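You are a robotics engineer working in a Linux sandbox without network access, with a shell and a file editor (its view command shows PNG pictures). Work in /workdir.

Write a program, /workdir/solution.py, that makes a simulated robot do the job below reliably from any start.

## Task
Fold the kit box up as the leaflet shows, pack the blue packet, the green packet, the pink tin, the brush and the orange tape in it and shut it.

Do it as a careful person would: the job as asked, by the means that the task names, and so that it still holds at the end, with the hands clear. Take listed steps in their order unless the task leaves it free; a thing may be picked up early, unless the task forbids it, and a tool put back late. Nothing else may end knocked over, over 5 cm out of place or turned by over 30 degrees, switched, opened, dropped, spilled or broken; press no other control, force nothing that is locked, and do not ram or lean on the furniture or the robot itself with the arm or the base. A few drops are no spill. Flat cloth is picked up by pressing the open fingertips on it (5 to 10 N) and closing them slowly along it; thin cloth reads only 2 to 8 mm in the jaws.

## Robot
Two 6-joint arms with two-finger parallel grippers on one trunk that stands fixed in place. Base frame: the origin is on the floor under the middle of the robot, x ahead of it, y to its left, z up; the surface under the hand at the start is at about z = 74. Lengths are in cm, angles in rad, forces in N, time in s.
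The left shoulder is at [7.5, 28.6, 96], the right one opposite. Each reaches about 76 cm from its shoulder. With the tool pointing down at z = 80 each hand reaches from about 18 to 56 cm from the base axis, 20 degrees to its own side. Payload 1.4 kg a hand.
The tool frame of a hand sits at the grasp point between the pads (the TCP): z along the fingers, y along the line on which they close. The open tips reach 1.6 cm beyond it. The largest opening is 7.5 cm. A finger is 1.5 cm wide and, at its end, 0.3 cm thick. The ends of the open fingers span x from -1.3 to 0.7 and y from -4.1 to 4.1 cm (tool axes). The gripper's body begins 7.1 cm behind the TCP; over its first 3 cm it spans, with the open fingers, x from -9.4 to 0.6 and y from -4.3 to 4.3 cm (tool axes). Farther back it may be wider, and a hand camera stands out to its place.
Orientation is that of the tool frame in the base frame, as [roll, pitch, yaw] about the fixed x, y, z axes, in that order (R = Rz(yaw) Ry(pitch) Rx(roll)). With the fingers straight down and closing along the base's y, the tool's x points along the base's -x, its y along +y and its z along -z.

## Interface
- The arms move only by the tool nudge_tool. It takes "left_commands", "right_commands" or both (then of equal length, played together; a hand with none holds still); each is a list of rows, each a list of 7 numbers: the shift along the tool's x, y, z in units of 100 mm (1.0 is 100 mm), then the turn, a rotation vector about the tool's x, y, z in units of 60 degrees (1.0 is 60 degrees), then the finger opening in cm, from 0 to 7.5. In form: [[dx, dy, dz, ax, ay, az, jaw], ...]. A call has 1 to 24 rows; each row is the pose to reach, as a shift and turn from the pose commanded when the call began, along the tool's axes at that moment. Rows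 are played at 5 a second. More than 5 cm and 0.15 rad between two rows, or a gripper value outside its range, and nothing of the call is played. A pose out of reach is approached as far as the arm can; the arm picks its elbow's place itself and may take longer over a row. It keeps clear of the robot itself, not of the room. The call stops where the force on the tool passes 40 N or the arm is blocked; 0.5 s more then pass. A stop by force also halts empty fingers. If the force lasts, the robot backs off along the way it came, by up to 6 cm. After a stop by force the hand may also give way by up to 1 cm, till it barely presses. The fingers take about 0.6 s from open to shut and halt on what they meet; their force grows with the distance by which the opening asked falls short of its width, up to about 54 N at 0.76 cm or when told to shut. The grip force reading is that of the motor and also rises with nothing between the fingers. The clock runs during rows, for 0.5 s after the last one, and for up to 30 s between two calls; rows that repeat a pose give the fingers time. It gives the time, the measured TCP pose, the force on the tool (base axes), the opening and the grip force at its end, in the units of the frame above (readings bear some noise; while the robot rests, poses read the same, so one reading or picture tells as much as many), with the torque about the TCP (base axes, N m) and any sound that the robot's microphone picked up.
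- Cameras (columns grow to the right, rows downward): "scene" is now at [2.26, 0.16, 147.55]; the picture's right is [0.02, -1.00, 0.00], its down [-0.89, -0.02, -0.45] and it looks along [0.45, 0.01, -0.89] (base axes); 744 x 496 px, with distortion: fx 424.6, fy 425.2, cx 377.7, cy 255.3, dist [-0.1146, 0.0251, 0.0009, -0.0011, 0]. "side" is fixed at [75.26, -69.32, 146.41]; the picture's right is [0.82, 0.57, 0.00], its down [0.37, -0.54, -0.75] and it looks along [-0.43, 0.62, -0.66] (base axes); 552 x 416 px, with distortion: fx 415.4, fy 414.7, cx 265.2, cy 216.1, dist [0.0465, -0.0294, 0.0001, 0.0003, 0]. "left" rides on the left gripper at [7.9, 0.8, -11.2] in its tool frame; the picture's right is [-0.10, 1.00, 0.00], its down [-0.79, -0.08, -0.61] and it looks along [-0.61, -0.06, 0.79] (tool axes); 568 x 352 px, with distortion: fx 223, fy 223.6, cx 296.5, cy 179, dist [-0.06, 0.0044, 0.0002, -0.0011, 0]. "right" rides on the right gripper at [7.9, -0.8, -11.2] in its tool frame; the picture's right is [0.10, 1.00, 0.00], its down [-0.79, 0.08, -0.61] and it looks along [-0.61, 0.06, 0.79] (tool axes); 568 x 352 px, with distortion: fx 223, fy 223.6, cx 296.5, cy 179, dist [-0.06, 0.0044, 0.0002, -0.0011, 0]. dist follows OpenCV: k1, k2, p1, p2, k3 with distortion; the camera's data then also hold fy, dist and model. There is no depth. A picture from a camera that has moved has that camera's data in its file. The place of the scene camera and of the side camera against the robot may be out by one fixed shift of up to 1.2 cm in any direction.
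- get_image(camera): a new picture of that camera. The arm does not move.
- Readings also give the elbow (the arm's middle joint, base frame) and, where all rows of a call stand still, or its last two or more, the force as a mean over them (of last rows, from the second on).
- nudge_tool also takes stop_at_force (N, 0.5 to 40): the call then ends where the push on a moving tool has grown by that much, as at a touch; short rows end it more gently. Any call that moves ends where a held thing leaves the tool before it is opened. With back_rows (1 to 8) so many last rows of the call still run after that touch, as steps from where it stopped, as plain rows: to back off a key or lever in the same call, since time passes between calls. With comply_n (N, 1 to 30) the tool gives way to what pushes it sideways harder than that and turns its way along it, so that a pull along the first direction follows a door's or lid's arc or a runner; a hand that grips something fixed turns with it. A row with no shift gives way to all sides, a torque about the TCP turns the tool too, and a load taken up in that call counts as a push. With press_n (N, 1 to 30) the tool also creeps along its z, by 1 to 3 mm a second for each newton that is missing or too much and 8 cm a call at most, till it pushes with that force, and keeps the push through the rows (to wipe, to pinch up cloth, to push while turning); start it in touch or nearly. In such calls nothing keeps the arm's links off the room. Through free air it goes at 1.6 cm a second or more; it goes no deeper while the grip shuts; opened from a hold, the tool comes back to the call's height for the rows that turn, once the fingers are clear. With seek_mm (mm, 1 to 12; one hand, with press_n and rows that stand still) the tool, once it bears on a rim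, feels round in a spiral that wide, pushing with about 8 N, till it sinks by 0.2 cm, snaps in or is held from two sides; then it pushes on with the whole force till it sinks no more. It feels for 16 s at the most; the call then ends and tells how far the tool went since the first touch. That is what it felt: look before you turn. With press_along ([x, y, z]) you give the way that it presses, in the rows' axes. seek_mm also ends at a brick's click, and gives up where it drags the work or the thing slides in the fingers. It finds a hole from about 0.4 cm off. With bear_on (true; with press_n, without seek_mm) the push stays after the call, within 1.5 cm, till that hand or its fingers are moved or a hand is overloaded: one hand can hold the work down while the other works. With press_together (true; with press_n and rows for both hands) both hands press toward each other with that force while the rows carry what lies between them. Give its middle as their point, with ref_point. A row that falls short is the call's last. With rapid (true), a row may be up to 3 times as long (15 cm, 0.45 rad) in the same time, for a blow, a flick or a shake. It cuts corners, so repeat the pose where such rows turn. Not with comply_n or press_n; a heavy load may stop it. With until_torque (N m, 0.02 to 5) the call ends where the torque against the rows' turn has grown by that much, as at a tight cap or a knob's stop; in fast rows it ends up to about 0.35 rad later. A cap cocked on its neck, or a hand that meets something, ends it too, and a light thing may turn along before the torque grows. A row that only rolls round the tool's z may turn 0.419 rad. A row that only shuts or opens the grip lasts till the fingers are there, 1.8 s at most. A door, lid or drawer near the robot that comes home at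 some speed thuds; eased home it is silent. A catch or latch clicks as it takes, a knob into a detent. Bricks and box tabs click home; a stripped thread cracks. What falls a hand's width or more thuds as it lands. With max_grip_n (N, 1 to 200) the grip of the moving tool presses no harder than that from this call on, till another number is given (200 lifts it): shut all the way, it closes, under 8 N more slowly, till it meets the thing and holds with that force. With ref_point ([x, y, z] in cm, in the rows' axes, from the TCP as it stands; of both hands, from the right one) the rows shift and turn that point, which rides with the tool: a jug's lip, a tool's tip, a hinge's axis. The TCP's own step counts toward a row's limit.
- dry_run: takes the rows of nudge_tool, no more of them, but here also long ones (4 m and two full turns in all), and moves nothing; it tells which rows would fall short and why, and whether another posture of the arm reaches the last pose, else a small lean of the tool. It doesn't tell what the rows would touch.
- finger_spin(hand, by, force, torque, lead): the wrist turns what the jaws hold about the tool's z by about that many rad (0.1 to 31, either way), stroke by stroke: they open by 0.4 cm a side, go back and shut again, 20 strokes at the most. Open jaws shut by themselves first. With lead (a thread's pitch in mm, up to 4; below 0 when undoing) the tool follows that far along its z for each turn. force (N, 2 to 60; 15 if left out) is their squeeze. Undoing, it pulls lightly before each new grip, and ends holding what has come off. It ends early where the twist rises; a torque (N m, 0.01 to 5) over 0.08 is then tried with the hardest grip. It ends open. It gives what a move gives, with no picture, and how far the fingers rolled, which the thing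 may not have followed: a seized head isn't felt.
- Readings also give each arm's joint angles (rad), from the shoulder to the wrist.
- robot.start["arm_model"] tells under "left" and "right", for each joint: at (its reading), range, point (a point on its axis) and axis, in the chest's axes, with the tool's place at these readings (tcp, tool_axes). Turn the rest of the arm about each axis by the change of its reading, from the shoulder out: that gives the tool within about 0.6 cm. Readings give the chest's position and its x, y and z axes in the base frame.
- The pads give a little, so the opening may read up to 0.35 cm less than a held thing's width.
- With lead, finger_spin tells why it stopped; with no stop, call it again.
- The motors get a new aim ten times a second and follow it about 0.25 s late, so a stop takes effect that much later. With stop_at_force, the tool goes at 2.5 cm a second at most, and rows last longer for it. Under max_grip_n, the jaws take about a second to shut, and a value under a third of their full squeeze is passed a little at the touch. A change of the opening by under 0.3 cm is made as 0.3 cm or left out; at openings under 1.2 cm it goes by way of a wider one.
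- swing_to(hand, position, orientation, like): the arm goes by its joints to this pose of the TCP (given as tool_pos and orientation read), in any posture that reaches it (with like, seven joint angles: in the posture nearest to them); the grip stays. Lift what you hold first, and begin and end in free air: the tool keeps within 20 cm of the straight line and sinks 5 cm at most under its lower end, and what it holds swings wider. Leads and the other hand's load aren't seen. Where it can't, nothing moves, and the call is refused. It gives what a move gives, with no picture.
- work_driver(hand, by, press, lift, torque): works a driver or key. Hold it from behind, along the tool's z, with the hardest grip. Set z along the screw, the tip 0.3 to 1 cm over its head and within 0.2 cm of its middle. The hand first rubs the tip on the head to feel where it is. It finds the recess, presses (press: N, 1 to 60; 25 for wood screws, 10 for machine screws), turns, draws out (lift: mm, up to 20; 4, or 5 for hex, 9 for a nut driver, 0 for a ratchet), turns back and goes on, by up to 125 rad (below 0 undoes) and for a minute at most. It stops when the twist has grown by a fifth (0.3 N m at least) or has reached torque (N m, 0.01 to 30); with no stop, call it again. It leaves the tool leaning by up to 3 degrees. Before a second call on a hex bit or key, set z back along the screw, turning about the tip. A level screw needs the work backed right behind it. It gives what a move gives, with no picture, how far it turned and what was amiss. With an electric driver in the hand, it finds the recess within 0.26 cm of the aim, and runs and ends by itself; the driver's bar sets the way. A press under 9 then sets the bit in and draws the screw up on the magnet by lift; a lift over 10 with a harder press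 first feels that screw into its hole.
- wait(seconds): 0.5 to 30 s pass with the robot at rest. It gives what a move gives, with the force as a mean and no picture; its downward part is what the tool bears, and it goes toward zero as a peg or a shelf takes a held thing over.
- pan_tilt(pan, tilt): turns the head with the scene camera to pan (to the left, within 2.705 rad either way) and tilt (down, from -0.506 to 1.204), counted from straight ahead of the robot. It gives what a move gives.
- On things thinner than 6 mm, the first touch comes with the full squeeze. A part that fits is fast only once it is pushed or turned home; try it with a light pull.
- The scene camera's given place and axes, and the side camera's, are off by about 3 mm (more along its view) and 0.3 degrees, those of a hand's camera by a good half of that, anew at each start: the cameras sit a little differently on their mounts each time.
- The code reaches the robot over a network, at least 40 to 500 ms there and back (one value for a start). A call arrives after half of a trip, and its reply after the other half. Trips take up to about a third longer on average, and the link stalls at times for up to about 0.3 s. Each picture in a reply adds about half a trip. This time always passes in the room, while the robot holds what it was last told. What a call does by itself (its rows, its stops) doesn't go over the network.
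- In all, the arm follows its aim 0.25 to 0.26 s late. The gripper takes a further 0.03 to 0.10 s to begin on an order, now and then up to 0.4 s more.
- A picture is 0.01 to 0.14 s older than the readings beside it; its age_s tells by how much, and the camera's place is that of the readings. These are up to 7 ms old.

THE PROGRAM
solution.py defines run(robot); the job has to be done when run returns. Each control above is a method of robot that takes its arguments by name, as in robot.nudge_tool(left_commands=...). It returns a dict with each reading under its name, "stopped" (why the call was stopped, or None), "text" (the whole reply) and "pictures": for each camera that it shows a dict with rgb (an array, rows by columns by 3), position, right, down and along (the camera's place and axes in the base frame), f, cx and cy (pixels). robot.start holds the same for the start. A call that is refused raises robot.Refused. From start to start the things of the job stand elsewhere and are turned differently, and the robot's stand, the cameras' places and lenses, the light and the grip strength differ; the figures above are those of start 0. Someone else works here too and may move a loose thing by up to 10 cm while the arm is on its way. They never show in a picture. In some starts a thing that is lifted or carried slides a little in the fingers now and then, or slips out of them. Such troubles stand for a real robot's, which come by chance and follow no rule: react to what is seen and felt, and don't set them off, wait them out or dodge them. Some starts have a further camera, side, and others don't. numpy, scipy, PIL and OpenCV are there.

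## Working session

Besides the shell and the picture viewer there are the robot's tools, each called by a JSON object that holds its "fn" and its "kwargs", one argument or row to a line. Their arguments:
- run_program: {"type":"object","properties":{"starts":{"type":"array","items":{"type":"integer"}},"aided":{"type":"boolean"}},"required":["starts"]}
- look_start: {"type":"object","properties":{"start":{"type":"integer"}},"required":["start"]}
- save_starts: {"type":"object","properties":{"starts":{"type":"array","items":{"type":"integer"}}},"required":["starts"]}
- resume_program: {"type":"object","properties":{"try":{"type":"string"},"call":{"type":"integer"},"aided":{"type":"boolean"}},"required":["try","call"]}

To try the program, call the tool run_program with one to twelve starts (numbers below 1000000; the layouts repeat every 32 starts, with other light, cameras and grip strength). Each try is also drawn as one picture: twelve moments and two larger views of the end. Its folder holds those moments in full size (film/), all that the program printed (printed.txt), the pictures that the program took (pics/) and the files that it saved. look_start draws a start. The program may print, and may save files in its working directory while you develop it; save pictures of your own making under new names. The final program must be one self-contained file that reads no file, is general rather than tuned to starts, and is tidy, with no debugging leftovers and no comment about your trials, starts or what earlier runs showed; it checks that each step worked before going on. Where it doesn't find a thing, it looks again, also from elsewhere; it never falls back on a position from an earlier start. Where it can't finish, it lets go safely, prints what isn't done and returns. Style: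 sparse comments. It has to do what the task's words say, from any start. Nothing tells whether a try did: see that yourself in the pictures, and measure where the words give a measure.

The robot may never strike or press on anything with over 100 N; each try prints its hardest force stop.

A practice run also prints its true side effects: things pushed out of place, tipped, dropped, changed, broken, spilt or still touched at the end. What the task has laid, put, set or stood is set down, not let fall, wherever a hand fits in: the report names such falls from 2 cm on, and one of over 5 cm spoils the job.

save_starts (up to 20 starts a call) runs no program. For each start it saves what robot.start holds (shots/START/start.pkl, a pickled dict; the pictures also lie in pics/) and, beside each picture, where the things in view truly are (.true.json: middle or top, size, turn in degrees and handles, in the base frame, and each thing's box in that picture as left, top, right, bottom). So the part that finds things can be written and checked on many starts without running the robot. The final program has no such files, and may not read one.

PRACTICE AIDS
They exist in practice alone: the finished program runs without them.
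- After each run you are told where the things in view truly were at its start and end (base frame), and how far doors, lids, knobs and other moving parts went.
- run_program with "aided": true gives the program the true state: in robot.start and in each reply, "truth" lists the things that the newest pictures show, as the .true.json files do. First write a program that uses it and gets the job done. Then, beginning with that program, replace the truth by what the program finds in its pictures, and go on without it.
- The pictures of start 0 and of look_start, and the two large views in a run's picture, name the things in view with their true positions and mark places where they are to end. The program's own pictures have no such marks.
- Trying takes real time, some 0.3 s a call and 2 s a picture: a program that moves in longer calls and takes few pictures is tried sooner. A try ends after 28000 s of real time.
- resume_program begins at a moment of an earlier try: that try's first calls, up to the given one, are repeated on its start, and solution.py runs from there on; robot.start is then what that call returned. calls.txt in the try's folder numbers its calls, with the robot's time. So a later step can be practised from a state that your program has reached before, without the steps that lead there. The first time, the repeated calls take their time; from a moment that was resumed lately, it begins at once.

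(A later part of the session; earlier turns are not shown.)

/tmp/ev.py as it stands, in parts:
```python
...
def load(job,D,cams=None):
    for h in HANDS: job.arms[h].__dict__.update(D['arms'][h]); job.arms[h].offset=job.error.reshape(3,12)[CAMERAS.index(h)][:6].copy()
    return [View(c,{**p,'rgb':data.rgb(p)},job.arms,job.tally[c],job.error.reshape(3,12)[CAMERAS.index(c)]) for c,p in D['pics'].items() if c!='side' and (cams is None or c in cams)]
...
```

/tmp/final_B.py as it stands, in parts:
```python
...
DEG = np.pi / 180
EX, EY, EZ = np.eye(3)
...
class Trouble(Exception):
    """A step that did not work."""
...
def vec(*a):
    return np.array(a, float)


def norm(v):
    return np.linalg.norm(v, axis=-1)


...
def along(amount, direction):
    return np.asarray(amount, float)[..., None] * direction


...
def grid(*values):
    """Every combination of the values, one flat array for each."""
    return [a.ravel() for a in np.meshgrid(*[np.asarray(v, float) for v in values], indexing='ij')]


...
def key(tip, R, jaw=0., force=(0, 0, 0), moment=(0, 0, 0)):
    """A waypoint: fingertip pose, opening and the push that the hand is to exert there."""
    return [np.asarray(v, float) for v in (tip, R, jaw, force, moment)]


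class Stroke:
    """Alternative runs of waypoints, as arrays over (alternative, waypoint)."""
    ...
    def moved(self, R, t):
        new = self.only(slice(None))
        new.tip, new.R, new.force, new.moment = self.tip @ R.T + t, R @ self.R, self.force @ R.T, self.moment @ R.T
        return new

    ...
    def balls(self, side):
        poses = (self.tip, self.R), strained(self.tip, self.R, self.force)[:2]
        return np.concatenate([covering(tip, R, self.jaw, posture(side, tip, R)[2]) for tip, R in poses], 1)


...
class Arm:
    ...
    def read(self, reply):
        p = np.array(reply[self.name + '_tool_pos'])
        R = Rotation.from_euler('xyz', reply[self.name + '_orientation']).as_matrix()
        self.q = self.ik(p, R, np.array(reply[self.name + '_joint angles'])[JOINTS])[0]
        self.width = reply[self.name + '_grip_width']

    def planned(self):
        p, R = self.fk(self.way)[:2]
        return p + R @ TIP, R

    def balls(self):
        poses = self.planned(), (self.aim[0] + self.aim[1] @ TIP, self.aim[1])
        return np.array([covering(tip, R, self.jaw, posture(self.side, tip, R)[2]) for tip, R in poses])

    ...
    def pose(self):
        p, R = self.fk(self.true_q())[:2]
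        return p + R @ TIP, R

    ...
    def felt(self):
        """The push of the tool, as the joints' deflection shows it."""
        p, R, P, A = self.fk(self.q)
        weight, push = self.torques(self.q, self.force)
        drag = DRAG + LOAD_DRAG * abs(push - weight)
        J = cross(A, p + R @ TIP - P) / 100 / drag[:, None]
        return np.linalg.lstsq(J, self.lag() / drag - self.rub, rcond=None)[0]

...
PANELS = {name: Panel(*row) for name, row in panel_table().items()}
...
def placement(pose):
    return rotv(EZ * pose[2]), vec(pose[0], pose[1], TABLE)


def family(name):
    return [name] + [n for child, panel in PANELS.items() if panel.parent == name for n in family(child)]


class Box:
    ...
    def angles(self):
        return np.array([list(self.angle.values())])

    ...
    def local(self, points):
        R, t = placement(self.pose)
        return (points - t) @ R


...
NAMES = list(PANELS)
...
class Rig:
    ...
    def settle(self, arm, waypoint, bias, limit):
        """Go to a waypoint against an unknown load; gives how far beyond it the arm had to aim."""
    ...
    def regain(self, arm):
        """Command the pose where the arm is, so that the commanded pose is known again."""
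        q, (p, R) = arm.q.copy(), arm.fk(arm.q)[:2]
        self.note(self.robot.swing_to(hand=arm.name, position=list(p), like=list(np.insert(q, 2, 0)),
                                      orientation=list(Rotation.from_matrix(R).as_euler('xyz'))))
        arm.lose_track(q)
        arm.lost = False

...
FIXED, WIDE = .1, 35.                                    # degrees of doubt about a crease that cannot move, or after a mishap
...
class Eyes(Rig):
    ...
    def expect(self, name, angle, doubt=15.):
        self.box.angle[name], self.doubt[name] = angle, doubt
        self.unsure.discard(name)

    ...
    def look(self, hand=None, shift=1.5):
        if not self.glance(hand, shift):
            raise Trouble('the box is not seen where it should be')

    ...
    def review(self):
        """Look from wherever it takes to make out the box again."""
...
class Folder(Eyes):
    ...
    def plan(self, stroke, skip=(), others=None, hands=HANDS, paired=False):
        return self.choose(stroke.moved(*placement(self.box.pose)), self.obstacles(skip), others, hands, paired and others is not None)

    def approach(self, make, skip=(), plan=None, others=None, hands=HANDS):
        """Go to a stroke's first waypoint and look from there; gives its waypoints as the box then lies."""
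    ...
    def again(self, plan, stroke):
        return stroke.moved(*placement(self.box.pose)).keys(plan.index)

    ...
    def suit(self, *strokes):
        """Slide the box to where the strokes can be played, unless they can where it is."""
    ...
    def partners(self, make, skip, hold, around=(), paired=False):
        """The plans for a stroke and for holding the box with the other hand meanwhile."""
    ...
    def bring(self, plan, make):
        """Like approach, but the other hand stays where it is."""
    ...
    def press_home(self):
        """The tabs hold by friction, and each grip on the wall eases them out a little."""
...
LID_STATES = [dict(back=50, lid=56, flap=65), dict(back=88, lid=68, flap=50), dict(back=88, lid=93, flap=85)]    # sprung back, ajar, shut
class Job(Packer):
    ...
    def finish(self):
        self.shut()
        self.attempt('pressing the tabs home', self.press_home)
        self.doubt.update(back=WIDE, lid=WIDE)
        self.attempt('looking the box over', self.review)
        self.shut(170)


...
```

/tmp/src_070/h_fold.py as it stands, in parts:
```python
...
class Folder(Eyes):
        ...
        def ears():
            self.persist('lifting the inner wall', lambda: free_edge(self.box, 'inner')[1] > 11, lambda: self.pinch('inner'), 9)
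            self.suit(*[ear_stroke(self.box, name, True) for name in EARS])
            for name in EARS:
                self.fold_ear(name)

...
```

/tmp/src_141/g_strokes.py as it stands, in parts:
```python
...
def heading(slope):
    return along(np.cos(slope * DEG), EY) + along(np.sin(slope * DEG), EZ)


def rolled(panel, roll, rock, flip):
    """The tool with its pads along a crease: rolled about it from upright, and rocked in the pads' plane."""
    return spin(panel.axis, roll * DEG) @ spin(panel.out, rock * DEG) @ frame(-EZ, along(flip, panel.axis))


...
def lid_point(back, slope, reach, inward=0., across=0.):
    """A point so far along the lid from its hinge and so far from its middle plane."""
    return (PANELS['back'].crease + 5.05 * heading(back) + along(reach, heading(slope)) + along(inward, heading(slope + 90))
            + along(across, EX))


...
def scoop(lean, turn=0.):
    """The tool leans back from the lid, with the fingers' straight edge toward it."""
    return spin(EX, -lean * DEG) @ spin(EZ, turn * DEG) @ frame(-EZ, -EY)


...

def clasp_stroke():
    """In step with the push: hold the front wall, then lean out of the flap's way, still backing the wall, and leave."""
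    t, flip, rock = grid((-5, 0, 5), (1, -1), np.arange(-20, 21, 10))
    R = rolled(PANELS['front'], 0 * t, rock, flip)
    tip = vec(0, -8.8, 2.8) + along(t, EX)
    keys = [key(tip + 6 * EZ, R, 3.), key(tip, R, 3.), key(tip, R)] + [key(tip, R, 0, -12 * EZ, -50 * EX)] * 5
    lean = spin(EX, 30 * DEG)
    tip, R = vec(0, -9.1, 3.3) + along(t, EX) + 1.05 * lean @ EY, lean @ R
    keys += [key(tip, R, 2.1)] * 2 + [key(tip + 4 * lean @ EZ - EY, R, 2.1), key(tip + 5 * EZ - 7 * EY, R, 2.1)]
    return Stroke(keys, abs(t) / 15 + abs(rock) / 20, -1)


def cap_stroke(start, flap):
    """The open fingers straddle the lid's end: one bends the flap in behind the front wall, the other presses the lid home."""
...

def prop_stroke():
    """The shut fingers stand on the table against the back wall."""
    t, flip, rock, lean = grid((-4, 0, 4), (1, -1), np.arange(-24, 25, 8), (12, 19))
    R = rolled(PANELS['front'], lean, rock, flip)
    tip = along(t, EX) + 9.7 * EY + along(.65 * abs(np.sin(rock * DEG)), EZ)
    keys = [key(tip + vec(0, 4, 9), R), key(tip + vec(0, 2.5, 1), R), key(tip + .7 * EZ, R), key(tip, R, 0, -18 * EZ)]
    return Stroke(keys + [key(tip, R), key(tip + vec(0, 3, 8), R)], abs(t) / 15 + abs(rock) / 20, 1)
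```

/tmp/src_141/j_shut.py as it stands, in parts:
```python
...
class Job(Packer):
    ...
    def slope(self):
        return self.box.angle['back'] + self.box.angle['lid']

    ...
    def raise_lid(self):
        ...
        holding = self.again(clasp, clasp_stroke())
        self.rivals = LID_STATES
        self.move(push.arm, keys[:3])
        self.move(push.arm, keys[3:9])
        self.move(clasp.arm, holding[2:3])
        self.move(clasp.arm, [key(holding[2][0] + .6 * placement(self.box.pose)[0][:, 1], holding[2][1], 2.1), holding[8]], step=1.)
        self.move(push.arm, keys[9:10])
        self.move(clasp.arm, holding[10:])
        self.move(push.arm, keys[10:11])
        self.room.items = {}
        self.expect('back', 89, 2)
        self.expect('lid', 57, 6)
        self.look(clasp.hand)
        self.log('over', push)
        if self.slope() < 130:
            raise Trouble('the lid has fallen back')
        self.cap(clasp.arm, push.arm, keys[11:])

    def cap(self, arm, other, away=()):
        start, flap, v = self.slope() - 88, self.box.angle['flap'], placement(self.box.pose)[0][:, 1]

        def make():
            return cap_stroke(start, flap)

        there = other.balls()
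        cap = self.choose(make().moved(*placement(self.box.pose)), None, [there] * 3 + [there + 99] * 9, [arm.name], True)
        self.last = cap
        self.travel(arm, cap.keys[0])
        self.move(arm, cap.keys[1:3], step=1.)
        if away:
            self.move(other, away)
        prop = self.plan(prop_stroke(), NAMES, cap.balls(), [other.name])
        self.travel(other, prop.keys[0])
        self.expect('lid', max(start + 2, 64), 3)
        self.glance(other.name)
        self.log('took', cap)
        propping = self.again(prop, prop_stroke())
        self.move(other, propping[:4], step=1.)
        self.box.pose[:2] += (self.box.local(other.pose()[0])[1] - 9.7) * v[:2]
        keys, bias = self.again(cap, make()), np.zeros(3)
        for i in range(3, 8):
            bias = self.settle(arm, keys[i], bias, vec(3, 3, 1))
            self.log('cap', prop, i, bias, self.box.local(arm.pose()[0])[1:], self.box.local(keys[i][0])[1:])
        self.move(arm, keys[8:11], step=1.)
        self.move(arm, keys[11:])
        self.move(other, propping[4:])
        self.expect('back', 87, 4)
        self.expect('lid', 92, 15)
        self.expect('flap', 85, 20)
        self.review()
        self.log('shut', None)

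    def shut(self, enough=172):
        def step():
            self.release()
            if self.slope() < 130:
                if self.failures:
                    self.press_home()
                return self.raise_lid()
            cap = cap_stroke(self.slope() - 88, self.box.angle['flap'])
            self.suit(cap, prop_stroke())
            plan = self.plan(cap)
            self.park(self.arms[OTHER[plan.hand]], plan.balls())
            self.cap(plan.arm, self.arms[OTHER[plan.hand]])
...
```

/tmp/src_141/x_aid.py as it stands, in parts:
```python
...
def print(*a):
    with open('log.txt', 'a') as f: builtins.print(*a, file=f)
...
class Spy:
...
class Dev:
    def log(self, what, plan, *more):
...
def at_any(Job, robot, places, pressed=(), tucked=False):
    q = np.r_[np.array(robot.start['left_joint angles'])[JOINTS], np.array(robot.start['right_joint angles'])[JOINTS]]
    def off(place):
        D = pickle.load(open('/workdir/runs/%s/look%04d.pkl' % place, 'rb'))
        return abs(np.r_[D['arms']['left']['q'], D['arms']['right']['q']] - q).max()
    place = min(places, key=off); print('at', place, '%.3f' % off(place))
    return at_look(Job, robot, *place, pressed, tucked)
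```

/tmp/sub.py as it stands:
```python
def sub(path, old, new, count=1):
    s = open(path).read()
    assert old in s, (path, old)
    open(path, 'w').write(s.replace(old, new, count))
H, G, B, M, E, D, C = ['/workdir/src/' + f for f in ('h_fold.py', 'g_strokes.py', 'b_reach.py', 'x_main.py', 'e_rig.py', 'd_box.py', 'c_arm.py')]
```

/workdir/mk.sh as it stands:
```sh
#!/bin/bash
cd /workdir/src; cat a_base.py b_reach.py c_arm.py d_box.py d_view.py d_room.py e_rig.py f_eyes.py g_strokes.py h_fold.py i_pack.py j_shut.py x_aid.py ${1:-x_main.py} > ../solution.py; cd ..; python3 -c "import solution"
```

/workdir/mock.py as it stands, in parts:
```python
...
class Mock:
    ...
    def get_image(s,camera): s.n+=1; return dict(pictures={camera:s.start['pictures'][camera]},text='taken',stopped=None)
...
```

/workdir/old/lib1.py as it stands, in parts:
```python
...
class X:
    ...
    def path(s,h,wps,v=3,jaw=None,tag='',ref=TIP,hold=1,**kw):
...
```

```bash
cd /workdir; cat > /tmp/ed1.py <<'E'
import sys; sys.path.insert(0,'/tmp')
from sub import sub
G='/workdir/src/g_strokes.py'; J='/workdir/src/j_shut.py'
sub(G,'''def clasp_stroke():''','''def shove_stroke(box):
    """A lid that was down before stays half folded. It is stroked over from its hinge on, or its wings would jam on the ears."""
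    t, turn, lean = grid((-5, 0, 5), (-80, -55, -30, 0, 30, 55, 80), (20, 28, 36))
    R, first, middle, last = scoop(lean, turn), vec(box.angle['back'], box.angle['lid'], 3), vec(81, 62, 4), vec(85, 67, 9)

    def at(back, lid, reach, push=0., gap=0., lift=0.):
        inward = heading(back + lid + 90)
        tip = lid_point(back, back + lid, reach, -.15, t) - along(.65 * np.clip(4 * R[:, :, 0] @ inward, -1, 1), R[:, :, 0])
        return key(tip + gap * EY + lift * EZ, R, 0., push * (inward + .7 * heading(back + lid)))

    keys = [at(*first, gap=6, lift=8), at(*first, gap=3), at(*first), at(*(first + middle) / 2, 2.), at(*middle, 3.5)]
    return Stroke(keys + [at(*last, 2.5), at(*last, gap=4, lift=5)], abs(t) / 10 + abs(turn) / 120, 1)


def clasp_stroke():''')
sub(G,'''def prop_stroke():
    """The shut fingers stand on the table against the back wall."""
    t, flip, rock, lean = grid((-4, 0, 4), (1, -1), np.arange(-24, 25, 8), (12, 19))
    R = rolled(PANELS['front'], lean, rock, flip)
    tip = along(t, EX) + 9.7 * EY + along(.65 * abs(np.sin(rock * DEG)), EZ)
    keys = [key(tip + vec(0, 4, 9), R), key(tip + vec(0, 2.5, 1), R), key(tip + .7 * EZ, R), key(tip, R, 0, -18 * EZ)]
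    return Stroke(keys + [key(tip, R), key(tip + vec(0, 3, 8), R)], abs(t) / 15 + abs(rock) / 20, 1)''','''def prop_stroke(end=1, leans=(12, 19)):
    """The shut fingers stand on the table against the back wall (1) or the front wall (-1)."""
    t, flip, rock, lean = grid((-4, 0, 4), (1, -1), np.arange(-24, 25, 8), leans)
    R, out = rolled(PANELS['front'], end * lean, rock, flip), end * EY
    tip = along(t, EX) + 9.7 * out + along(.65 * abs(np.sin(rock * DEG)), EZ)
    keys = [key(tip + 4 * out + 9 * EZ, R), key(tip + 2.5 * out + EZ, R), key(tip + .7 * EZ, R), key(tip, R, 0, -18 * EZ)]
    return Stroke(keys + [key(tip, R), key(tip + (4 - end) * out + 8 * EZ, R)], abs(t) / 15 + abs(rock) / 20, end)


def stop_stroke():
    """A prop in front of the box, leaning out of the flap's way."""
    return prop_stroke(-1, (27, 34))''')
sub(J,'''        self.move(push.arm, keys[10:11])
        self.room.items = {}
        self.expect('back', 89, 2)
        self.expect('lid', 57, 6)
        self.look(clasp.hand)
        self.log('over', push)
        if self.slope() < 130:
            raise Trouble('the lid has fallen back')
        self.cap(clasp.arm, push.arm, keys[11:])
''','''        self.move(push.arm, keys[10:11])
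        self.expect('back', 89, 2)
        self.expect('lid', 57, 6)
        self.take_over(clasp.arm, push.arm, keys[11:])

    def shove_lid(self):
        self.suit(shove_stroke(self.box), stop_stroke())
        shove, stop = self.partners(lambda: shove_stroke(self.box), family('back'), stop_stroke, NAMES)
        stop, stopping = self.approach(stop_stroke, NAMES, stop, shove.balls(), [stop.hand])
        self.move(stop.arm, stopping[:4], step=1.)
        shove = self.plan(shove_stroke(self.box), family('back'), stop.balls(), [shove.hand])
        shove, keys = self.bring(shove, lambda: shove_stroke(self.box))
        self.move(shove.arm, keys[:-1], step=1.)
        self.move(stop.arm, stopping[4:])
        self.expect('back', 82, 5)
        self.expect('lid', 69, 6)
        self.take_over(stop.arm, shove.arm, keys[-1:])

    def take_over(self, arm, other, away):
        self.room.items = {}
        self.look(arm.name)
        self.log('over', None)
        if self.slope() < 130:
            raise Trouble('the lid has fallen back')
        self.cap(arm, other, away)

    def tuck_flap(self, arm, keys):
        """Bend the flap in and press on the lid; gives whether that went down."""
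        bias = np.zeros(3)
        for waypoint in keys[3:8]:
            bias = self.settle(arm, waypoint, bias, vec(3, 3, 1))
            self.log('cap', None, bias, self.box.local(arm.pose()[0])[1:], self.box.local(waypoint[0])[1:])
        self.move(arm, keys[8:11], step=1.)
        self.log('pressed', None, arm.pose()[0][2] - keys[10][0][2])
        return arm.pose()[0][2] < keys[10][0][2] + 1.2
''')
sub(J,'''        keys, bias = self.again(cap, make()), np.zeros(3)
        for i in range(3, 8):
            bias = self.settle(arm, keys[i], bias, vec(3, 3, 1))
            self.log('cap', prop, i, bias, self.box.local(arm.pose()[0])[1:], self.box.local(keys[i][0])[1:])
        self.move(arm, keys[8:11], step=1.)
        self.move(arm, keys[11:])
''','''        for inward in (0, .7, 1.4, 2.):
            keys = self.again(cap, make().moved(np.eye(3), inward * EY))
            if self.tuck_flap(arm, keys):
                break
        self.move(arm, keys[11:])
''')
sub(J,'''                if self.failures:
                    self.press_home()
                return self.raise_lid()
''','''                if self.box.angle['lid'] > 40:
                    return self.shove_lid()
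                if self.failures:
                    self.press_home()
                return self.raise_lid()
''')
E
python3 /tmp/ed1.py; cat > /tmp/r4.py <<'E'


class Trial(Dev, Job):
    err = vec(0, 0, 0)

    def glance(self, hand=None, shift=1.5, learn=False):
        self.robot.get_image(camera='scene')
        self.box.pose = self.robot.pose() + self.err; self.box.angle.update({k: v for k, v in self.robot.angles().items() if k in ('back', 'lid', 'flap')}); self.share = 1.
        return True

    def move(self, arm, keys, step=2., **options):
        if not getattr(self, 'fine', 0): return super().move(arm, keys, step, **options)
        for k in keys:
            super().move(arm, [k], step, **options)
            T = self.robot.angles(); b = Box(self.robot.pose())
            print(self.robot.n, arm.name[0], 'b%.0f l%.0f f%.0f' % (T['back'], T['lid'], T['flap']), 'box', self.robot.pose() / vec(1, 1, DEG), 'plan', self.box.local(k[0]), 'at', b.local(arm.pose()[0]), 'F', k[3], arm.felt())

    def cap(self, *a):
        self.fine = 0
        return super().cap(*a)


def setup(robot):
    spy = Spy(robot); C = pickle.load(open('/workdir/ck/137_start103_cal.pkl', 'rb'))
    job = Trial(spy); job.room.__dict__.update(C['room']); job.room.items = {}; job.room.handled = {}; job.room.stowed = {}
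    spy.get_image(camera='right'); spy.get_image(camera='scene')
    job.box = Box(spy.pose()); job.box.angle.update(dict.fromkeys(NAMES[1:], 90.)); job.box.angle['base'] = 0; job.clicked = True; job.glance()
    for arm in job.arms.values(): job.regain(arm)
    return job


def run(robot):
    try:
        job = setup(robot); arm, other = job.arms['right'], job.arms['left']
        def match(S, k, a):
            S = S.moved(*placement(job.box.pose)); return (norm(S.tip[:, k] - a.planned()[0]) + 30 * norm(norm(S.R[:, k] - a.planned()[1])) + 3 * abs(S.jaw[:, k] - a.jaw)).argmin(), S
        j, S = match(prop_stroke(), 3, other); propping = S.keys(j); job.move(other, [key(*other.planned(), 0, -18 * EZ)])
        i, S = match(cap_stroke(60, 58), 7, arm); keys = S.keys(i); d = (arm.pose()[0] - keys[7][0]) @ placement(job.box.pose)[0][:, 1]; print('off', d); job.log('now', None)
        for inward in (d - .2, d + .7, d + 1.4):
            keys = cap_stroke(60, 58).moved(np.eye(3), inward * EY).moved(*placement(job.box.pose)).keys(i)
            if job.tuck_flap(arm, keys): break
        job.move(arm, keys[11:]); job.move(other, propping[4:]); job.review(); job.log('end', None)
    except Exception:
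        import traceback; print(traceback.format_exc()[-600:])
E
grep -n "^NAMES" src/*.py; ./mk.sh /tmp/r4.py
```

```text
src/d_view.py:108:NAMES = list(PANELS)
```

{"fn": "resume_program", "kwargs": {
  "try": "141_start167",
  "call": 696,
  "aided": true
}}

```text
start 167: the program ran to its end; ended at 1656 s after 35 calls; force stops 0; side effects: none; picture: runs/143_start167/film.png
truly, at the start (base frame, cm): kit box middle [50.3, -6.7, 74.1], turned 18.0 degrees; blue packet middle [41.4, -34.5, 74.9], turned 156.0 degrees; kit box inside top [50.3, -6.6, 74.3], turned 18.0 degrees; green packet middle [66.1, -29.0, 74.9], turned 42.0 degrees; pink tin middle [67.9, -40.1, 74.8], turned 129.0 degrees; brush middle [48.4, 43.9, 74.9], turned -131.0 degrees; orange tape middle [65.0, 32.8, 74.9], turned 135.0 degrees; kit box lid flap middle [40.0, 25.3, 74.1], turned to 0.0 degrees (shut 90.0, open 0.0); kit box lid middle [43.3, 15.1, 74.1], turned to -0.0 degrees (shut 90.0, open 0.0); kit box left front ear middle [41.8, -21.8, 74.1], turned to -0.0 degrees (shut 90.0, open 0.0); kit box right lid wing middle [54.3, 19.0, 74.1], turned to 0.0 degrees (shut 90.0, open 0.0); kit box left lid wing middle [32.0, 11.8, 74.1], turned to 0.0 degrees (shut 90.0, open 0.0); clamp bar middle [65.0, -74.0, 74.5], turned 0.0 degrees
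truly, at the end (base frame, cm): kit box inside top [46.1, -13.6, 74.3], turned -3.0 degrees; kit box left front ear middle [38.4, -22.2, 76.7], turned to 89.6 degrees (shut 90.0, open 0.0); kit box wall top middle [45.6, -22.6, 79.3], turned to 83.6 degrees (shut 90.0, open 0.0); kit box front wall middle [45.6, -22.9, 76.7], turned to 89.5 degrees (shut 90.0, open 0.0); kit box inner wall middle [45.7, -22.2, 76.8], turned to 96.5 degrees (shut 90.0, open 0.0); kit box lid flap middle [45.7, -21.8, 76.5], turned to 84.3 degrees (shut 90.0, open 0.0); kit box left side middle [35.9, -13.3, 76.7], turned to 89.6 degrees (shut 90.0, open 0.0); kit box left lid wing middle [36.4, -12.8, 76.9], turned to 89.9 degrees (shut 90.0, open 0.0); kit box lid middle [46.1, -13.0, 78.9], turned to 94.5 degrees (shut 90.0, open 0.0)
truly, parts that move: kit box lid flap turns from 90 (shut) to 0 (open) degrees: 0 at the start, 0 to 117.3 on the way, 84.3 at the end; kit box lid turns from 90 (shut) to 0 (open) degrees: -0 at the start, -0 to 94.5 on the way, 94.5 at the end; kit box left front ear turns from 90 (shut) to 0 (open) degrees: -0 at the start, -0 to 89.6 on the way, 89.6 at the end; kit box right lid wing turns from 90 (shut) to 0 (open) degrees: 0 at the start, 0 to 0 on the way, 0 at the end; kit box left lid wing turns from 90 (shut) to 0 (open) degrees: 0 at the start, 0 to 89.9 on the way, 89.9 at the end; kit box wall top turns from 90 (shut) to 0 (open) degrees: 82.4 at the start, 82.3 to 83.6 on the way, 83.6 at the end; kit box back wall turns from 90 (shut) to 0 (open) degrees: 86.6 at the start, 85.6 to 87.7 on the way, 87.7 at the end; kit box left back ear turns from 90 (shut) to 0 (open) degrees: 89.3 at the start, 89.3 to 89.8 on the way, 89.8 at the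 end
```

```bash
cd /workdir; cat runs/143_start167/log.txt | cut -c1-220
```

```text
off -0.4764874260748096
6 1601s now None | [ 46. -14.  -2.]   fro 90/90 top 90/82 inn 180/179 bac 87/87 lid 79/79 fla 91/91 s+ 90/89 s- 90/89 fe- 90/90 be- 90/89 w- 90/90
8 1605s cap None [ 0.3 -0.6  0.7] [-6.9 11.4] [-7.  11.2] | [ 46. -14.  -2.]   lid 79/67 fla 91/63
12 1610s cap None [ 0.  -1.8  0.5] [-6.4 10.4] [-6.5 10.2] | [ 46. -14.  -2.]   fla 91/79
14 1613s cap None [ 0.  -2.4 -0.2] [-5.8  9.4] [-5.8  9.3] | [ 46. -14.  -2.]   lid 79/71 fla 91/93
15 1615s cap None [ 0.  -2.4 -0.2] [-6.3  8. ] [-6.2  7.8] | [ 46. -14.  -2.]   lid 79/76 fla 91/88
18 1619s cap None [ 0.2 -2.2 -1. ] [-6.8  7. ] [-6.7  6.6] | [ 46. -14.  -2.]   lid 79/79 fla 91/86
19 1623s pressed None 3.04 | [ 46. -14.  -2.]   
22 1629s cap None [ 0.3 -0.3  0.5] [-6.1 11.1] [-6.1 11.2] | [ 46. -14.  -2.]   lid 79/71 fla 91/64
25 1633s cap None [ 0.3 -0.8  0.2] [-5.4 10.2] [-5.6 10.2] | [ 46. -14.  -2.]   fla 91/89
27 1636s cap None [ 0.3 -1.  -0.2] [-4.9  9.2] [-4.9  9.3] | [ 46. -14.  -2.]   lid 79/75 fla 91/109
28 1637s cap None [ 0.3 -1.  -0.2] [-5.2  7.8] [-5.3  7.8] | [ 46. -14.  -2.]   lid 79/80
29 1638s cap None [ 0.3 -1.  -0.2] [-5.7  6.4] [-5.8  6.6] | [ 46. -14.  -2.]   lid 79/85 fla 91/101
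30 1643s pressed None -0.27 | [ 46. -14.  -2.]   lid 79/94 fla 91/84
35 1656s end None | [ 46. -14.  -3.]   lid 94/94 fla 84/84
```

```bash
cd /workdir; python3 - <<'E'
s=open('/tmp/r4.py').read()
a=s.index("        for inward in")
s=s[:a]+'''        keys = cap_stroke(60, 58).moved(np.eye(3), (d - .2) * EY).moved(*placement(job.box.pose)).keys(i)
        job.move(arm, keys[8:11], step=1.); job.move(arm, keys[11:]); job.move(other, propping[4:]); job.review(); job.log('sprung', None)
        job.fine = 1; job.failures = []
        job.shove_lid(); job.log('end', None)
    except Exception:
        import traceback; print(traceback.format_exc()[-600:])
'''
open('/tmp/r5.py','w').write(s)
E
./mk.sh /tmp/r5.py
```

```text
(no output)
```

{"fn": "resume_program", "kwargs": {
  "try": "141_start167",
  "call": 696,
  "aided": true
}}

```text
start 167: the program ran to its end; ended at 1725 s after 67 calls; force stops 0; side effects: none; picture: runs/144_start167/film.png
truly, at the start (base frame, cm): kit box middle [50.3, -6.7, 74.1], turned 18.0 degrees; blue packet middle [41.4, -34.5, 74.9], turned 156.0 degrees; kit box inside top [50.3, -6.6, 74.3], turned 18.0 degrees; green packet middle [66.1, -29.0, 74.9], turned 42.0 degrees; pink tin middle [67.9, -40.1, 74.8], turned 129.0 degrees; brush middle [48.4, 43.9, 74.9], turned -131.0 degrees; orange tape middle [65.0, 32.8, 74.9], turned 135.0 degrees; kit box lid flap middle [40.0, 25.3, 74.1], turned to 0.0 degrees (shut 90.0, open 0.0); kit box lid middle [43.3, 15.1, 74.1], turned to -0.0 degrees (shut 90.0, open 0.0); kit box left front ear middle [41.8, -21.8, 74.1], turned to -0.0 degrees (shut 90.0, open 0.0); kit box right lid wing middle [54.3, 19.0, 74.1], turned to 0.0 degrees (shut 90.0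, open 0.0); kit box left lid wing middle [32.0, 11.8, 74.1], turned to 0.0 degrees (shut 90.0, open 0.0); clamp bar middle [65.0, -74.0, 74.5], turned 0.0 degrees
truly, at the end (base frame, cm): kit box inside top [46.0, -13.5, 74.3], turned -2.0 degrees; kit box left front ear middle [38.5, -22.3, 76.7], turned to 89.6 degrees (shut 90.0, open 0.0); kit box wall top middle [45.7, -22.6, 79.3], turned to 82.6 degrees (shut 90.0, open 0.0); kit box front wall middle [45.7, -22.9, 76.7], turned to 89.5 degrees (shut 90.0, open 0.0); kit box inner wall middle [45.7, -22.2, 76.8], turned to 96.5 degrees (shut 90.0, open 0.0); kit box lid flap middle [45.7, -21.7, 76.5], turned to 85.3 degrees (shut 90.0, open 0.0); kit box left side middle [35.8, -13.3, 76.7], turned to 89.6 degrees (shut 90.0, open 0.0); kit box left lid wing middle [36.3, -12.9, 76.9], turned to 89.9 degrees (shut 90.0, open 0.0); kit box lid middle [46.0, -13.0, 78.9], turned to 94.5 degrees (shut 90.0, open 0.0)
truly, parts that move: kit box lid flap turns from 90 (shut) to 0 (open) degrees: 0 at the start, 0 to 119.9 on the way, 85.3 at the end; kit box lid turns from 90 (shut) to 0 (open) degrees: -0 at the start, -0 to 94.5 on the way, 94.5 at the end; kit box left front ear turns from 90 (shut) to 0 (open) degrees: -0 at the start, -0 to 89.6 on the way, 89.6 at the end; kit box right lid wing turns from 90 (shut) to 0 (open) degrees: 0 at the start, 0 to 0 on the way, 0 at the end; kit box left lid wing turns from 90 (shut) to 0 (open) degrees: 0 at the start, 0 to 89.9 on the way, 89.9 at the end; kit box wall top turns from 90 (shut) to 0 (open) degrees: 82.4 at the start, 82.3 to 82.8 on the way, 82.6 at the end; kit box back wall turns from 90 (shut) to 0 (open) degrees: 86.6 at the start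, 48.4 to 90.4 on the way, 87.7 at the end; kit box left back ear turns from 90 (shut) to 0 (open) degrees: 89.3 at the start, 88.5 to 90 on the way, 89.8 at the end
```

```bash
cd /workdir; cat runs/144_start167/log.txt | cut -c1-220
```

```text
off -0.4764874260748096
6 1601s now None | [ 46. -14.  -2.]   fro 90/90 top 90/82 inn 180/179 bac 87/87 lid 79/79 fla 91/91 s+ 90/89 s- 90/89 fe- 90/90 be- 90/89 w- 90/90
12 1619s sprung None | [ 46. -14.  -2.]   bac 48/48 lid 46/46 fla 61/61
15 r b48 l46 f61 box [ 46.1 -13.7  -2. ] plan [  0.  -13.7   9. ] at [  0.1 -13.5   8.5] F [0. 0. 0.] [-0.2 -1.1  2. ]
16 r b48 l46 f61 box [ 46.1 -13.7  -2. ] plan [  0.  -12.2   1. ] at [ -0.1 -12.3   0.7] F [0. 0. 0.] [-0.2  0.2  0.3]
17 r b48 l46 f61 box [ 46.1 -13.7  -2. ] plan [-0.  -9.7  0.7] at [-0.1 -9.6  0.5] F [0. 0. 0.] [ 0.1 -0.1 -0.2]
18 r b48 l46 f61 box [ 46.1 -13.7  -2. ] plan [-0.  -9.7  0. ] at [ -0.  -10.1  -0.4] F [  0.   0. -18.] [  0.   -0.  -17.2]
21 l b48 l46 f61 box [ 46.1 -13.7  -2. ] plan [ 0.3 18.9 14.6] at [ 0.2 18.8 14.2] F [0. 0. 0.] [-0.5  0.9  0.7]
22 l b48 l46 f61 box [ 46.1 -13.7  -2. ] plan [ 0.3 15.9  6.6] at [ 0.3 16.   6.3] F [0. 0. 0.] [-0.4  0.4  0.6]
23 l b48 l46 f61 box [ 46.1 -13.7  -2. ] plan [ 0.3 12.9  6.6] at [ 0.4 13.   6.3] F [0. 0. 0.] [-0.4  0.2  0.3]
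24 l b68 l50 f61 box [ 46.  -13.8  -2. ] plan [ 0.3 10.2  7.5] at [0.3 9.6 7.8] F [-0.1 -2.4  0.3] [ 0.  -0.4  1. ]
25 l b86 l58 f61 box [ 45.9 -14.4  -2. ] plan [0.  6.9 7.6] at [0.  6.4 7.7] F [-0.1 -4.1 -1.3] [-0.8  0.3  0.8]
26 l b90 l63 f61 box [ 45.9 -14.4  -2. ] plan [-0.2  1.5  9.7] at [-0.5  1.8  9.2] F [-0.1 -2.7 -1.4] [-0.1 -0.7  0.1]
27 r b90 l64 f61 box [ 45.9 -14.4  -2. ] plan [-0.  -9.7  0. ] at [ 0.1 -9.3 -0.5] F [0. 0. 0.] [0.1 0.1 1.9]
28 r b90 l64 f61 box [ 45.9 -14.3  -2. ] plan [  0.  -14.7   8. ] at [  0.1 -14.1   8. ] F [0. 0. 0.] [ 0.3  0.  -0.2]
29 1652s over None | [ 46. -14.  -2.]   bac 90/90 lid 64/64
34 1662s took r m3.2 | [ 46. -14.  -2.]   bac 87/87 lid 70/70
39 1673s cap None [ 0.1 -0.7  0.5] [-6.4 10.6] [-6.6 10.4] | [ 46. -14.  -2.]   fla 61/69
42 1677s cap None [-0.2 -1.5  0.3] [-5.8  9.8] [-5.9  9.9] | [ 46. -14.  -2.] [-0.1 -0.6  0. ]  fla 61/80
46 1682s cap None [ 0.3 -2.2 -0.2] [-5.   9.3] [-5.1  9.3] | [ 46. -14.  -2.] [ 0.  -0.6  0. ]  lid 70/72 fla 61/94
47 1683s cap None [ 0.3 -2.2 -0.2] [-5.4  7.9] [-5.5  7.8] | [ 46. -14.  -2.] [ 0.  -0.7  0. ]  lid 70/77 fla 61/90
50 1687s cap None [ 0.4 -2.4 -1. ] [-5.9  6.9] [-6.   6.6] | [ 46. -14.  -2.] [ 0.  -0.7  0. ]  
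51 1692s pressed None 3.01 | [ 46. -14.  -2.] [ 0.  -0.7  0. ]  fla 61/87
55 1698s cap None [ 0.3 -0.6  0.4] [-5.8 10.5] [-5.9 10.4] | [ 46. -14.  -2.] [ 0.  -0.7  0. ]  lid 70/72 fla 61/64
56 1700s cap None [ 0.3 -0.6  0.4] [-5.1 10. ] [-5.2  9.9] | [ 46. -14.  -2.] [ 0.  -0.7  0. ]  fla 61/83
58 1702s cap None [ 0.3 -1.3  0.1] [-4.3  9.5] [-4.4  9.3] | [ 46. -14.  -2.] [-0.1 -0.6  0. ]  fla 61/103
60 1705s cap None [ 0.3 -1.5 -0.2] [-4.7  7.9] [-4.8  7.8] | [ 46. -14.  -2.] [-0.1 -0.7  0. ]  lid 70/79
61 1706s cap None [ 0.3 -1.5 -0.2] [-5.3  6.5] [-5.3  6.6] | [ 46. -14.  -2.] [-0.1 -0.7  0. ]  lid 70/84 fla 61/92
62 1711s pressed None -0.22 | [ 46. -14.  -2.] [-0.1 -0.5  0. ]  lid 70/94 fla 61/85
67 1724s shut None | [ 46. -14.  -2.]   lid 94/94 fla 85/85
67 1724s end None | [ 46. -14.  -2.]   
```

```bash
cd /workdir; cat > /tmp/r6.py <<'E'


class Trial(Dev, Job):
    pass


def run(robot):
    job = at_any(Trial, robot, [('137_start103', 729)], [], True)
    job.rivals = LID_STATES
    job.doubt.update(back=WIDE, lid=WIDE, flap=WIDE)
    try:
        job.review(); job.log('review', None)
        job.finish(); job.log('end', None)
    except Exception:
        import traceback; print(traceback.format_exc()[-600:])
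E
./mk.sh /tmp/r6.py
```

```text
(no output)
```

{"fn": "resume_program", "kwargs": {
  "try": "137_start103",
  "call": 729,
  "aided": true
}}

```text
start 103: the program ran to its end; ended at 1874 s after 60 calls; force stops 1, the hardest at 40 N; side effects: none; picture: runs/145_start103/film.png
truly, at the start (base frame, cm): kit box middle [50.3, -6.7, 74.1], turned 18.0 degrees; blue packet middle [41.4, -34.5, 74.9], turned 156.0 degrees; kit box inside top [50.3, -6.6, 74.3], turned 18.0 degrees; green packet middle [66.1, -29.0, 74.9], turned 42.0 degrees; pink tin middle [67.9, -40.1, 74.8], turned 129.0 degrees; brush middle [48.4, 43.9, 74.9], turned -131.0 degrees; orange tape middle [65.0, 32.8, 74.9], turned 135.0 degrees; kit box lid flap middle [40.0, 25.3, 74.1], turned to 0.0 degrees (shut 90.0, open 0.0); kit box left lid wing middle [32.0, 11.8, 74.1], turned to 0.0 degrees (shut 90.0, open 0.0); kit box lid middle [43.3, 15.1, 74.1], turned to -0.0 degrees (shut 90.0, open 0.0); kit box left front ear middle [41.8, -21.8, 74.1], turned to -0.0 degrees (shut 90.0, open 0.0); kit box right lid wing middle [54.3, 19.0, 74.1], turned to 0.0 degrees (shut 90.0, open 0.0); clamp bar middle [65.0, -74.0, 74.5], turned 0.0 degrees
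truly, at the end (base frame, cm): kit box middle [47.5, -13.3, 74.1], turned 2.0 degrees; blue packet middle [41.7, -8.9, 75.2], turned -87.0 degrees; kit box inside top [47.5, -13.2, 74.3], turned 2.0 degrees; green packet middle [51.7, -7.8, 75.2], turned 91.0 degrees; pink tin middle [50.9, -13.9, 75.1], turned -108.0 degrees; brush middle [47.1, -8.4, 75.2], turned 92.0 degrees; orange tape middle [43.2, -16.5, 75.2], turned 54.0 degrees; kit box left front ear middle [40.6, -22.5, 76.7], turned to 89.6 degrees (shut 90.0, open 0.0); kit box wall top middle [47.9, -22.2, 79.3], turned to 88.2 degrees (shut 90.0, open 0.0); kit box left side middle [37.4, -13.7, 76.7], turned to 89.6 degrees (shut 90.0, open 0.0); kit box front wall middle [47.9, -22.5, 76.7], turned to 89.4 degrees (shut 90.0, open 0.0); kit box inner wall middle [47.8, -21.8, 76.8], turned to 91.0 degrees (shut 90.0, open 0.0); kit box left lid wing middle [37.8, -13.3, 77.0], turned to 89.1 degrees (shut 90.0, open 0.0); kit box lid flap middle [47.8, -21.4, 76.7], turned to 85.8 degrees (shut 90.0, open 0.0); kit box lid middle [47.5, -12.6, 79.0], turned to 94.0 degrees (shut 90.0, open 0.0); kit box right front ear middle [55.1, -21.9, 76.7], turned to 89.6 degrees (shut 90.0, open 0.0)
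truly, parts that move: kit box lid flap turns from 90 (shut) to 0 (open) degrees: 0 at the start, 0 to 125 on the way, 85.8 at the end; kit box left lid wing turns from 90 (shut) to 0 (open) degrees: 0 at the start, 0 to 172 on the way, 89.1 at the end; kit box lid turns from 90 (shut) to 0 (open) degrees: -0 at the start, -0.9 to 94.5 on the way, 94 at the end; kit box left front ear turns from 90 (shut) to 0 (open) degrees: -0 at the start, -22.4 to 168.4 on the way, 89.6 at the end; kit box right lid wing turns from 90 (shut) to 0 (open) degrees: 0 at the start, 0 to 172 on the way, 91.6 at the end; kit box left side turns from 90 (shut) to 0 (open) degrees: 0 at the start, 0 to 147.3 on the way, 89.6 at the end; kit box inner wall turns from 90 (shut) to 0 (open) degrees: -0 at the start, -0 to 122.7 on the way, 91 at the end; kit box back wall turns from 90 (shut) to 0 (open) degrees: -0 at the start, -2 to 90.5 on the way, 87.7 at the end
```

```bash
cd /workdir; cat runs/145_start103/log.txt | cut -c1-220
```

```text
at ('137_start103', 729) 0.002
730 1728s review None | [ 48. -13.   2.] [-0.   0.5  0.2]  fro 90/90 top 90/83 inn 180/179 bac 44~50 lid 63~56 fla 66/70 s+ 90~89 fe+ 90/90 be+ 88~87 w+ 91~92 s- 90/89 fe- 90/90 be- 88~88 w- 91/89
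742 1762s over None | [ 47. -13.   3.] [-0.2  1.   1. ]  bac 85/84 lid 67/68
748 1778s took r m1.3 | [ 47. -13.   3.] [-0.1  1.   0.8]  lid 72/73 be+ 88~89
753 1794s cap None [ 0.4 -0.8  0.4] [-6.3 10.7] [-6.3 10.6] | [ 47. -13.   3.] [-0.   0.8  0.8]  
756 1798s cap None [ 0.3 -1.3  0.4] [-5.6  9.9] [-5.8 10. ] | [ 47. -13.   3.] [-0.1  0.5 -0.2]  fla 66/85
758 1800s cap None [ 0.2 -2.   0.2] [-5.   9.4] [-5.1  9.3] | [ 47. -13.   3.] [-0.1  0.5 -0.2]  fla 66/99
759 1802s cap None [ 0.2 -2.   0.2] [-5.6  8.1] [-5.5  7.8] | [ 47. -13.   3.] [-0.1  0.4 -0.2]  lid 72/79 fla 66/90
761 1805s cap None [ 0.3 -2.1 -0.8] [-5.9  7.6] [-6.   6.6] | [ 47. -13.   3.] [-0.1  0.4 -0.2]  
762 1810s pressed None 3.37 | [ 47. -13.   3.] [-0.1  0.4 -0.2]  
765 1815s cap None [ 0.5 -0.9  0.4] [-5.7 10.5] [-5.6 10.6] | [ 47. -13.   3.] [-0.1  0.5 -0.2]  lid 72/74 fla 66/71
769 1821s cap None [ 0.2 -1.   0.4] [-4.8  9.8] [-5.1 10. ] | [ 47. -13.   3.] [-0.1  0.5 -0.2]  fla 66/96
770 1822s cap None [ 0.2 -1.   0.4] [-4.2  9.5] [-4.4  9.3] | [ 47. -13.   3.] [-0.1  0.5 -0.2]  fla 66/115
771 1824s cap None [ 0.2 -1.   0.4] [-4.8  8. ] [-4.8  7.8] | [ 47. -13.   3.] [-0.1  0.4 -0.2]  lid 72/81 fla 66/106
772 1825s cap None [ 0.2 -1.   0.4] [-5.3  6.7] [-5.3  6.6] | [ 47. -13.   3.] [-0.1  0.4  0.8]  lid 72/86 fla 66/96
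773 1830s pressed None -0.24 | [ 47. -13.   3.] [-0.   0.6  0.8]  bac 86/87 lid 72/94 fla 66/85
778 1844s shut None | [ 47. -12.   2.] [-0.   1.   0.2]  lid 89/94 fla 57/85
787 stroke home 3.7 f89 t88.2 s179.2
789 1873s end None | [ 47. -12.   2.] [-0.   1.   0.4]  top 90/88
```

```bash
cd /workdir; cat > /tmp/ends.py <<'E'
import sys,glob,cv2,numpy as np
ims=[]
for d in sorted(glob.glob(f'/workdir/runs/{sys.argv[1]}_start*')):
    im=cv2.imread(sorted(glob.glob(d+'/film/*.png'))[-1]); h,w=im.shape[:2]
    im=cv2.resize(im[int(.12*h):int(.72*h),int(.2*w):int(.8*w)],(450,300),interpolation=cv2.INTER_AREA)
    cv2.putText(im,d.split('start')[-1],(5,20),0,.7,(0,0,255),2); ims.append(im)
while len(ims)%4: ims.append(ims[0]*0)
cv2.imwrite('/workdir/v/a.png',np.vstack([np.hstack(ims[i:i+4]) for i in range(0,len(ims),4)]))
E
python3 /tmp/ends.py 141
```

```text
(no output)
```

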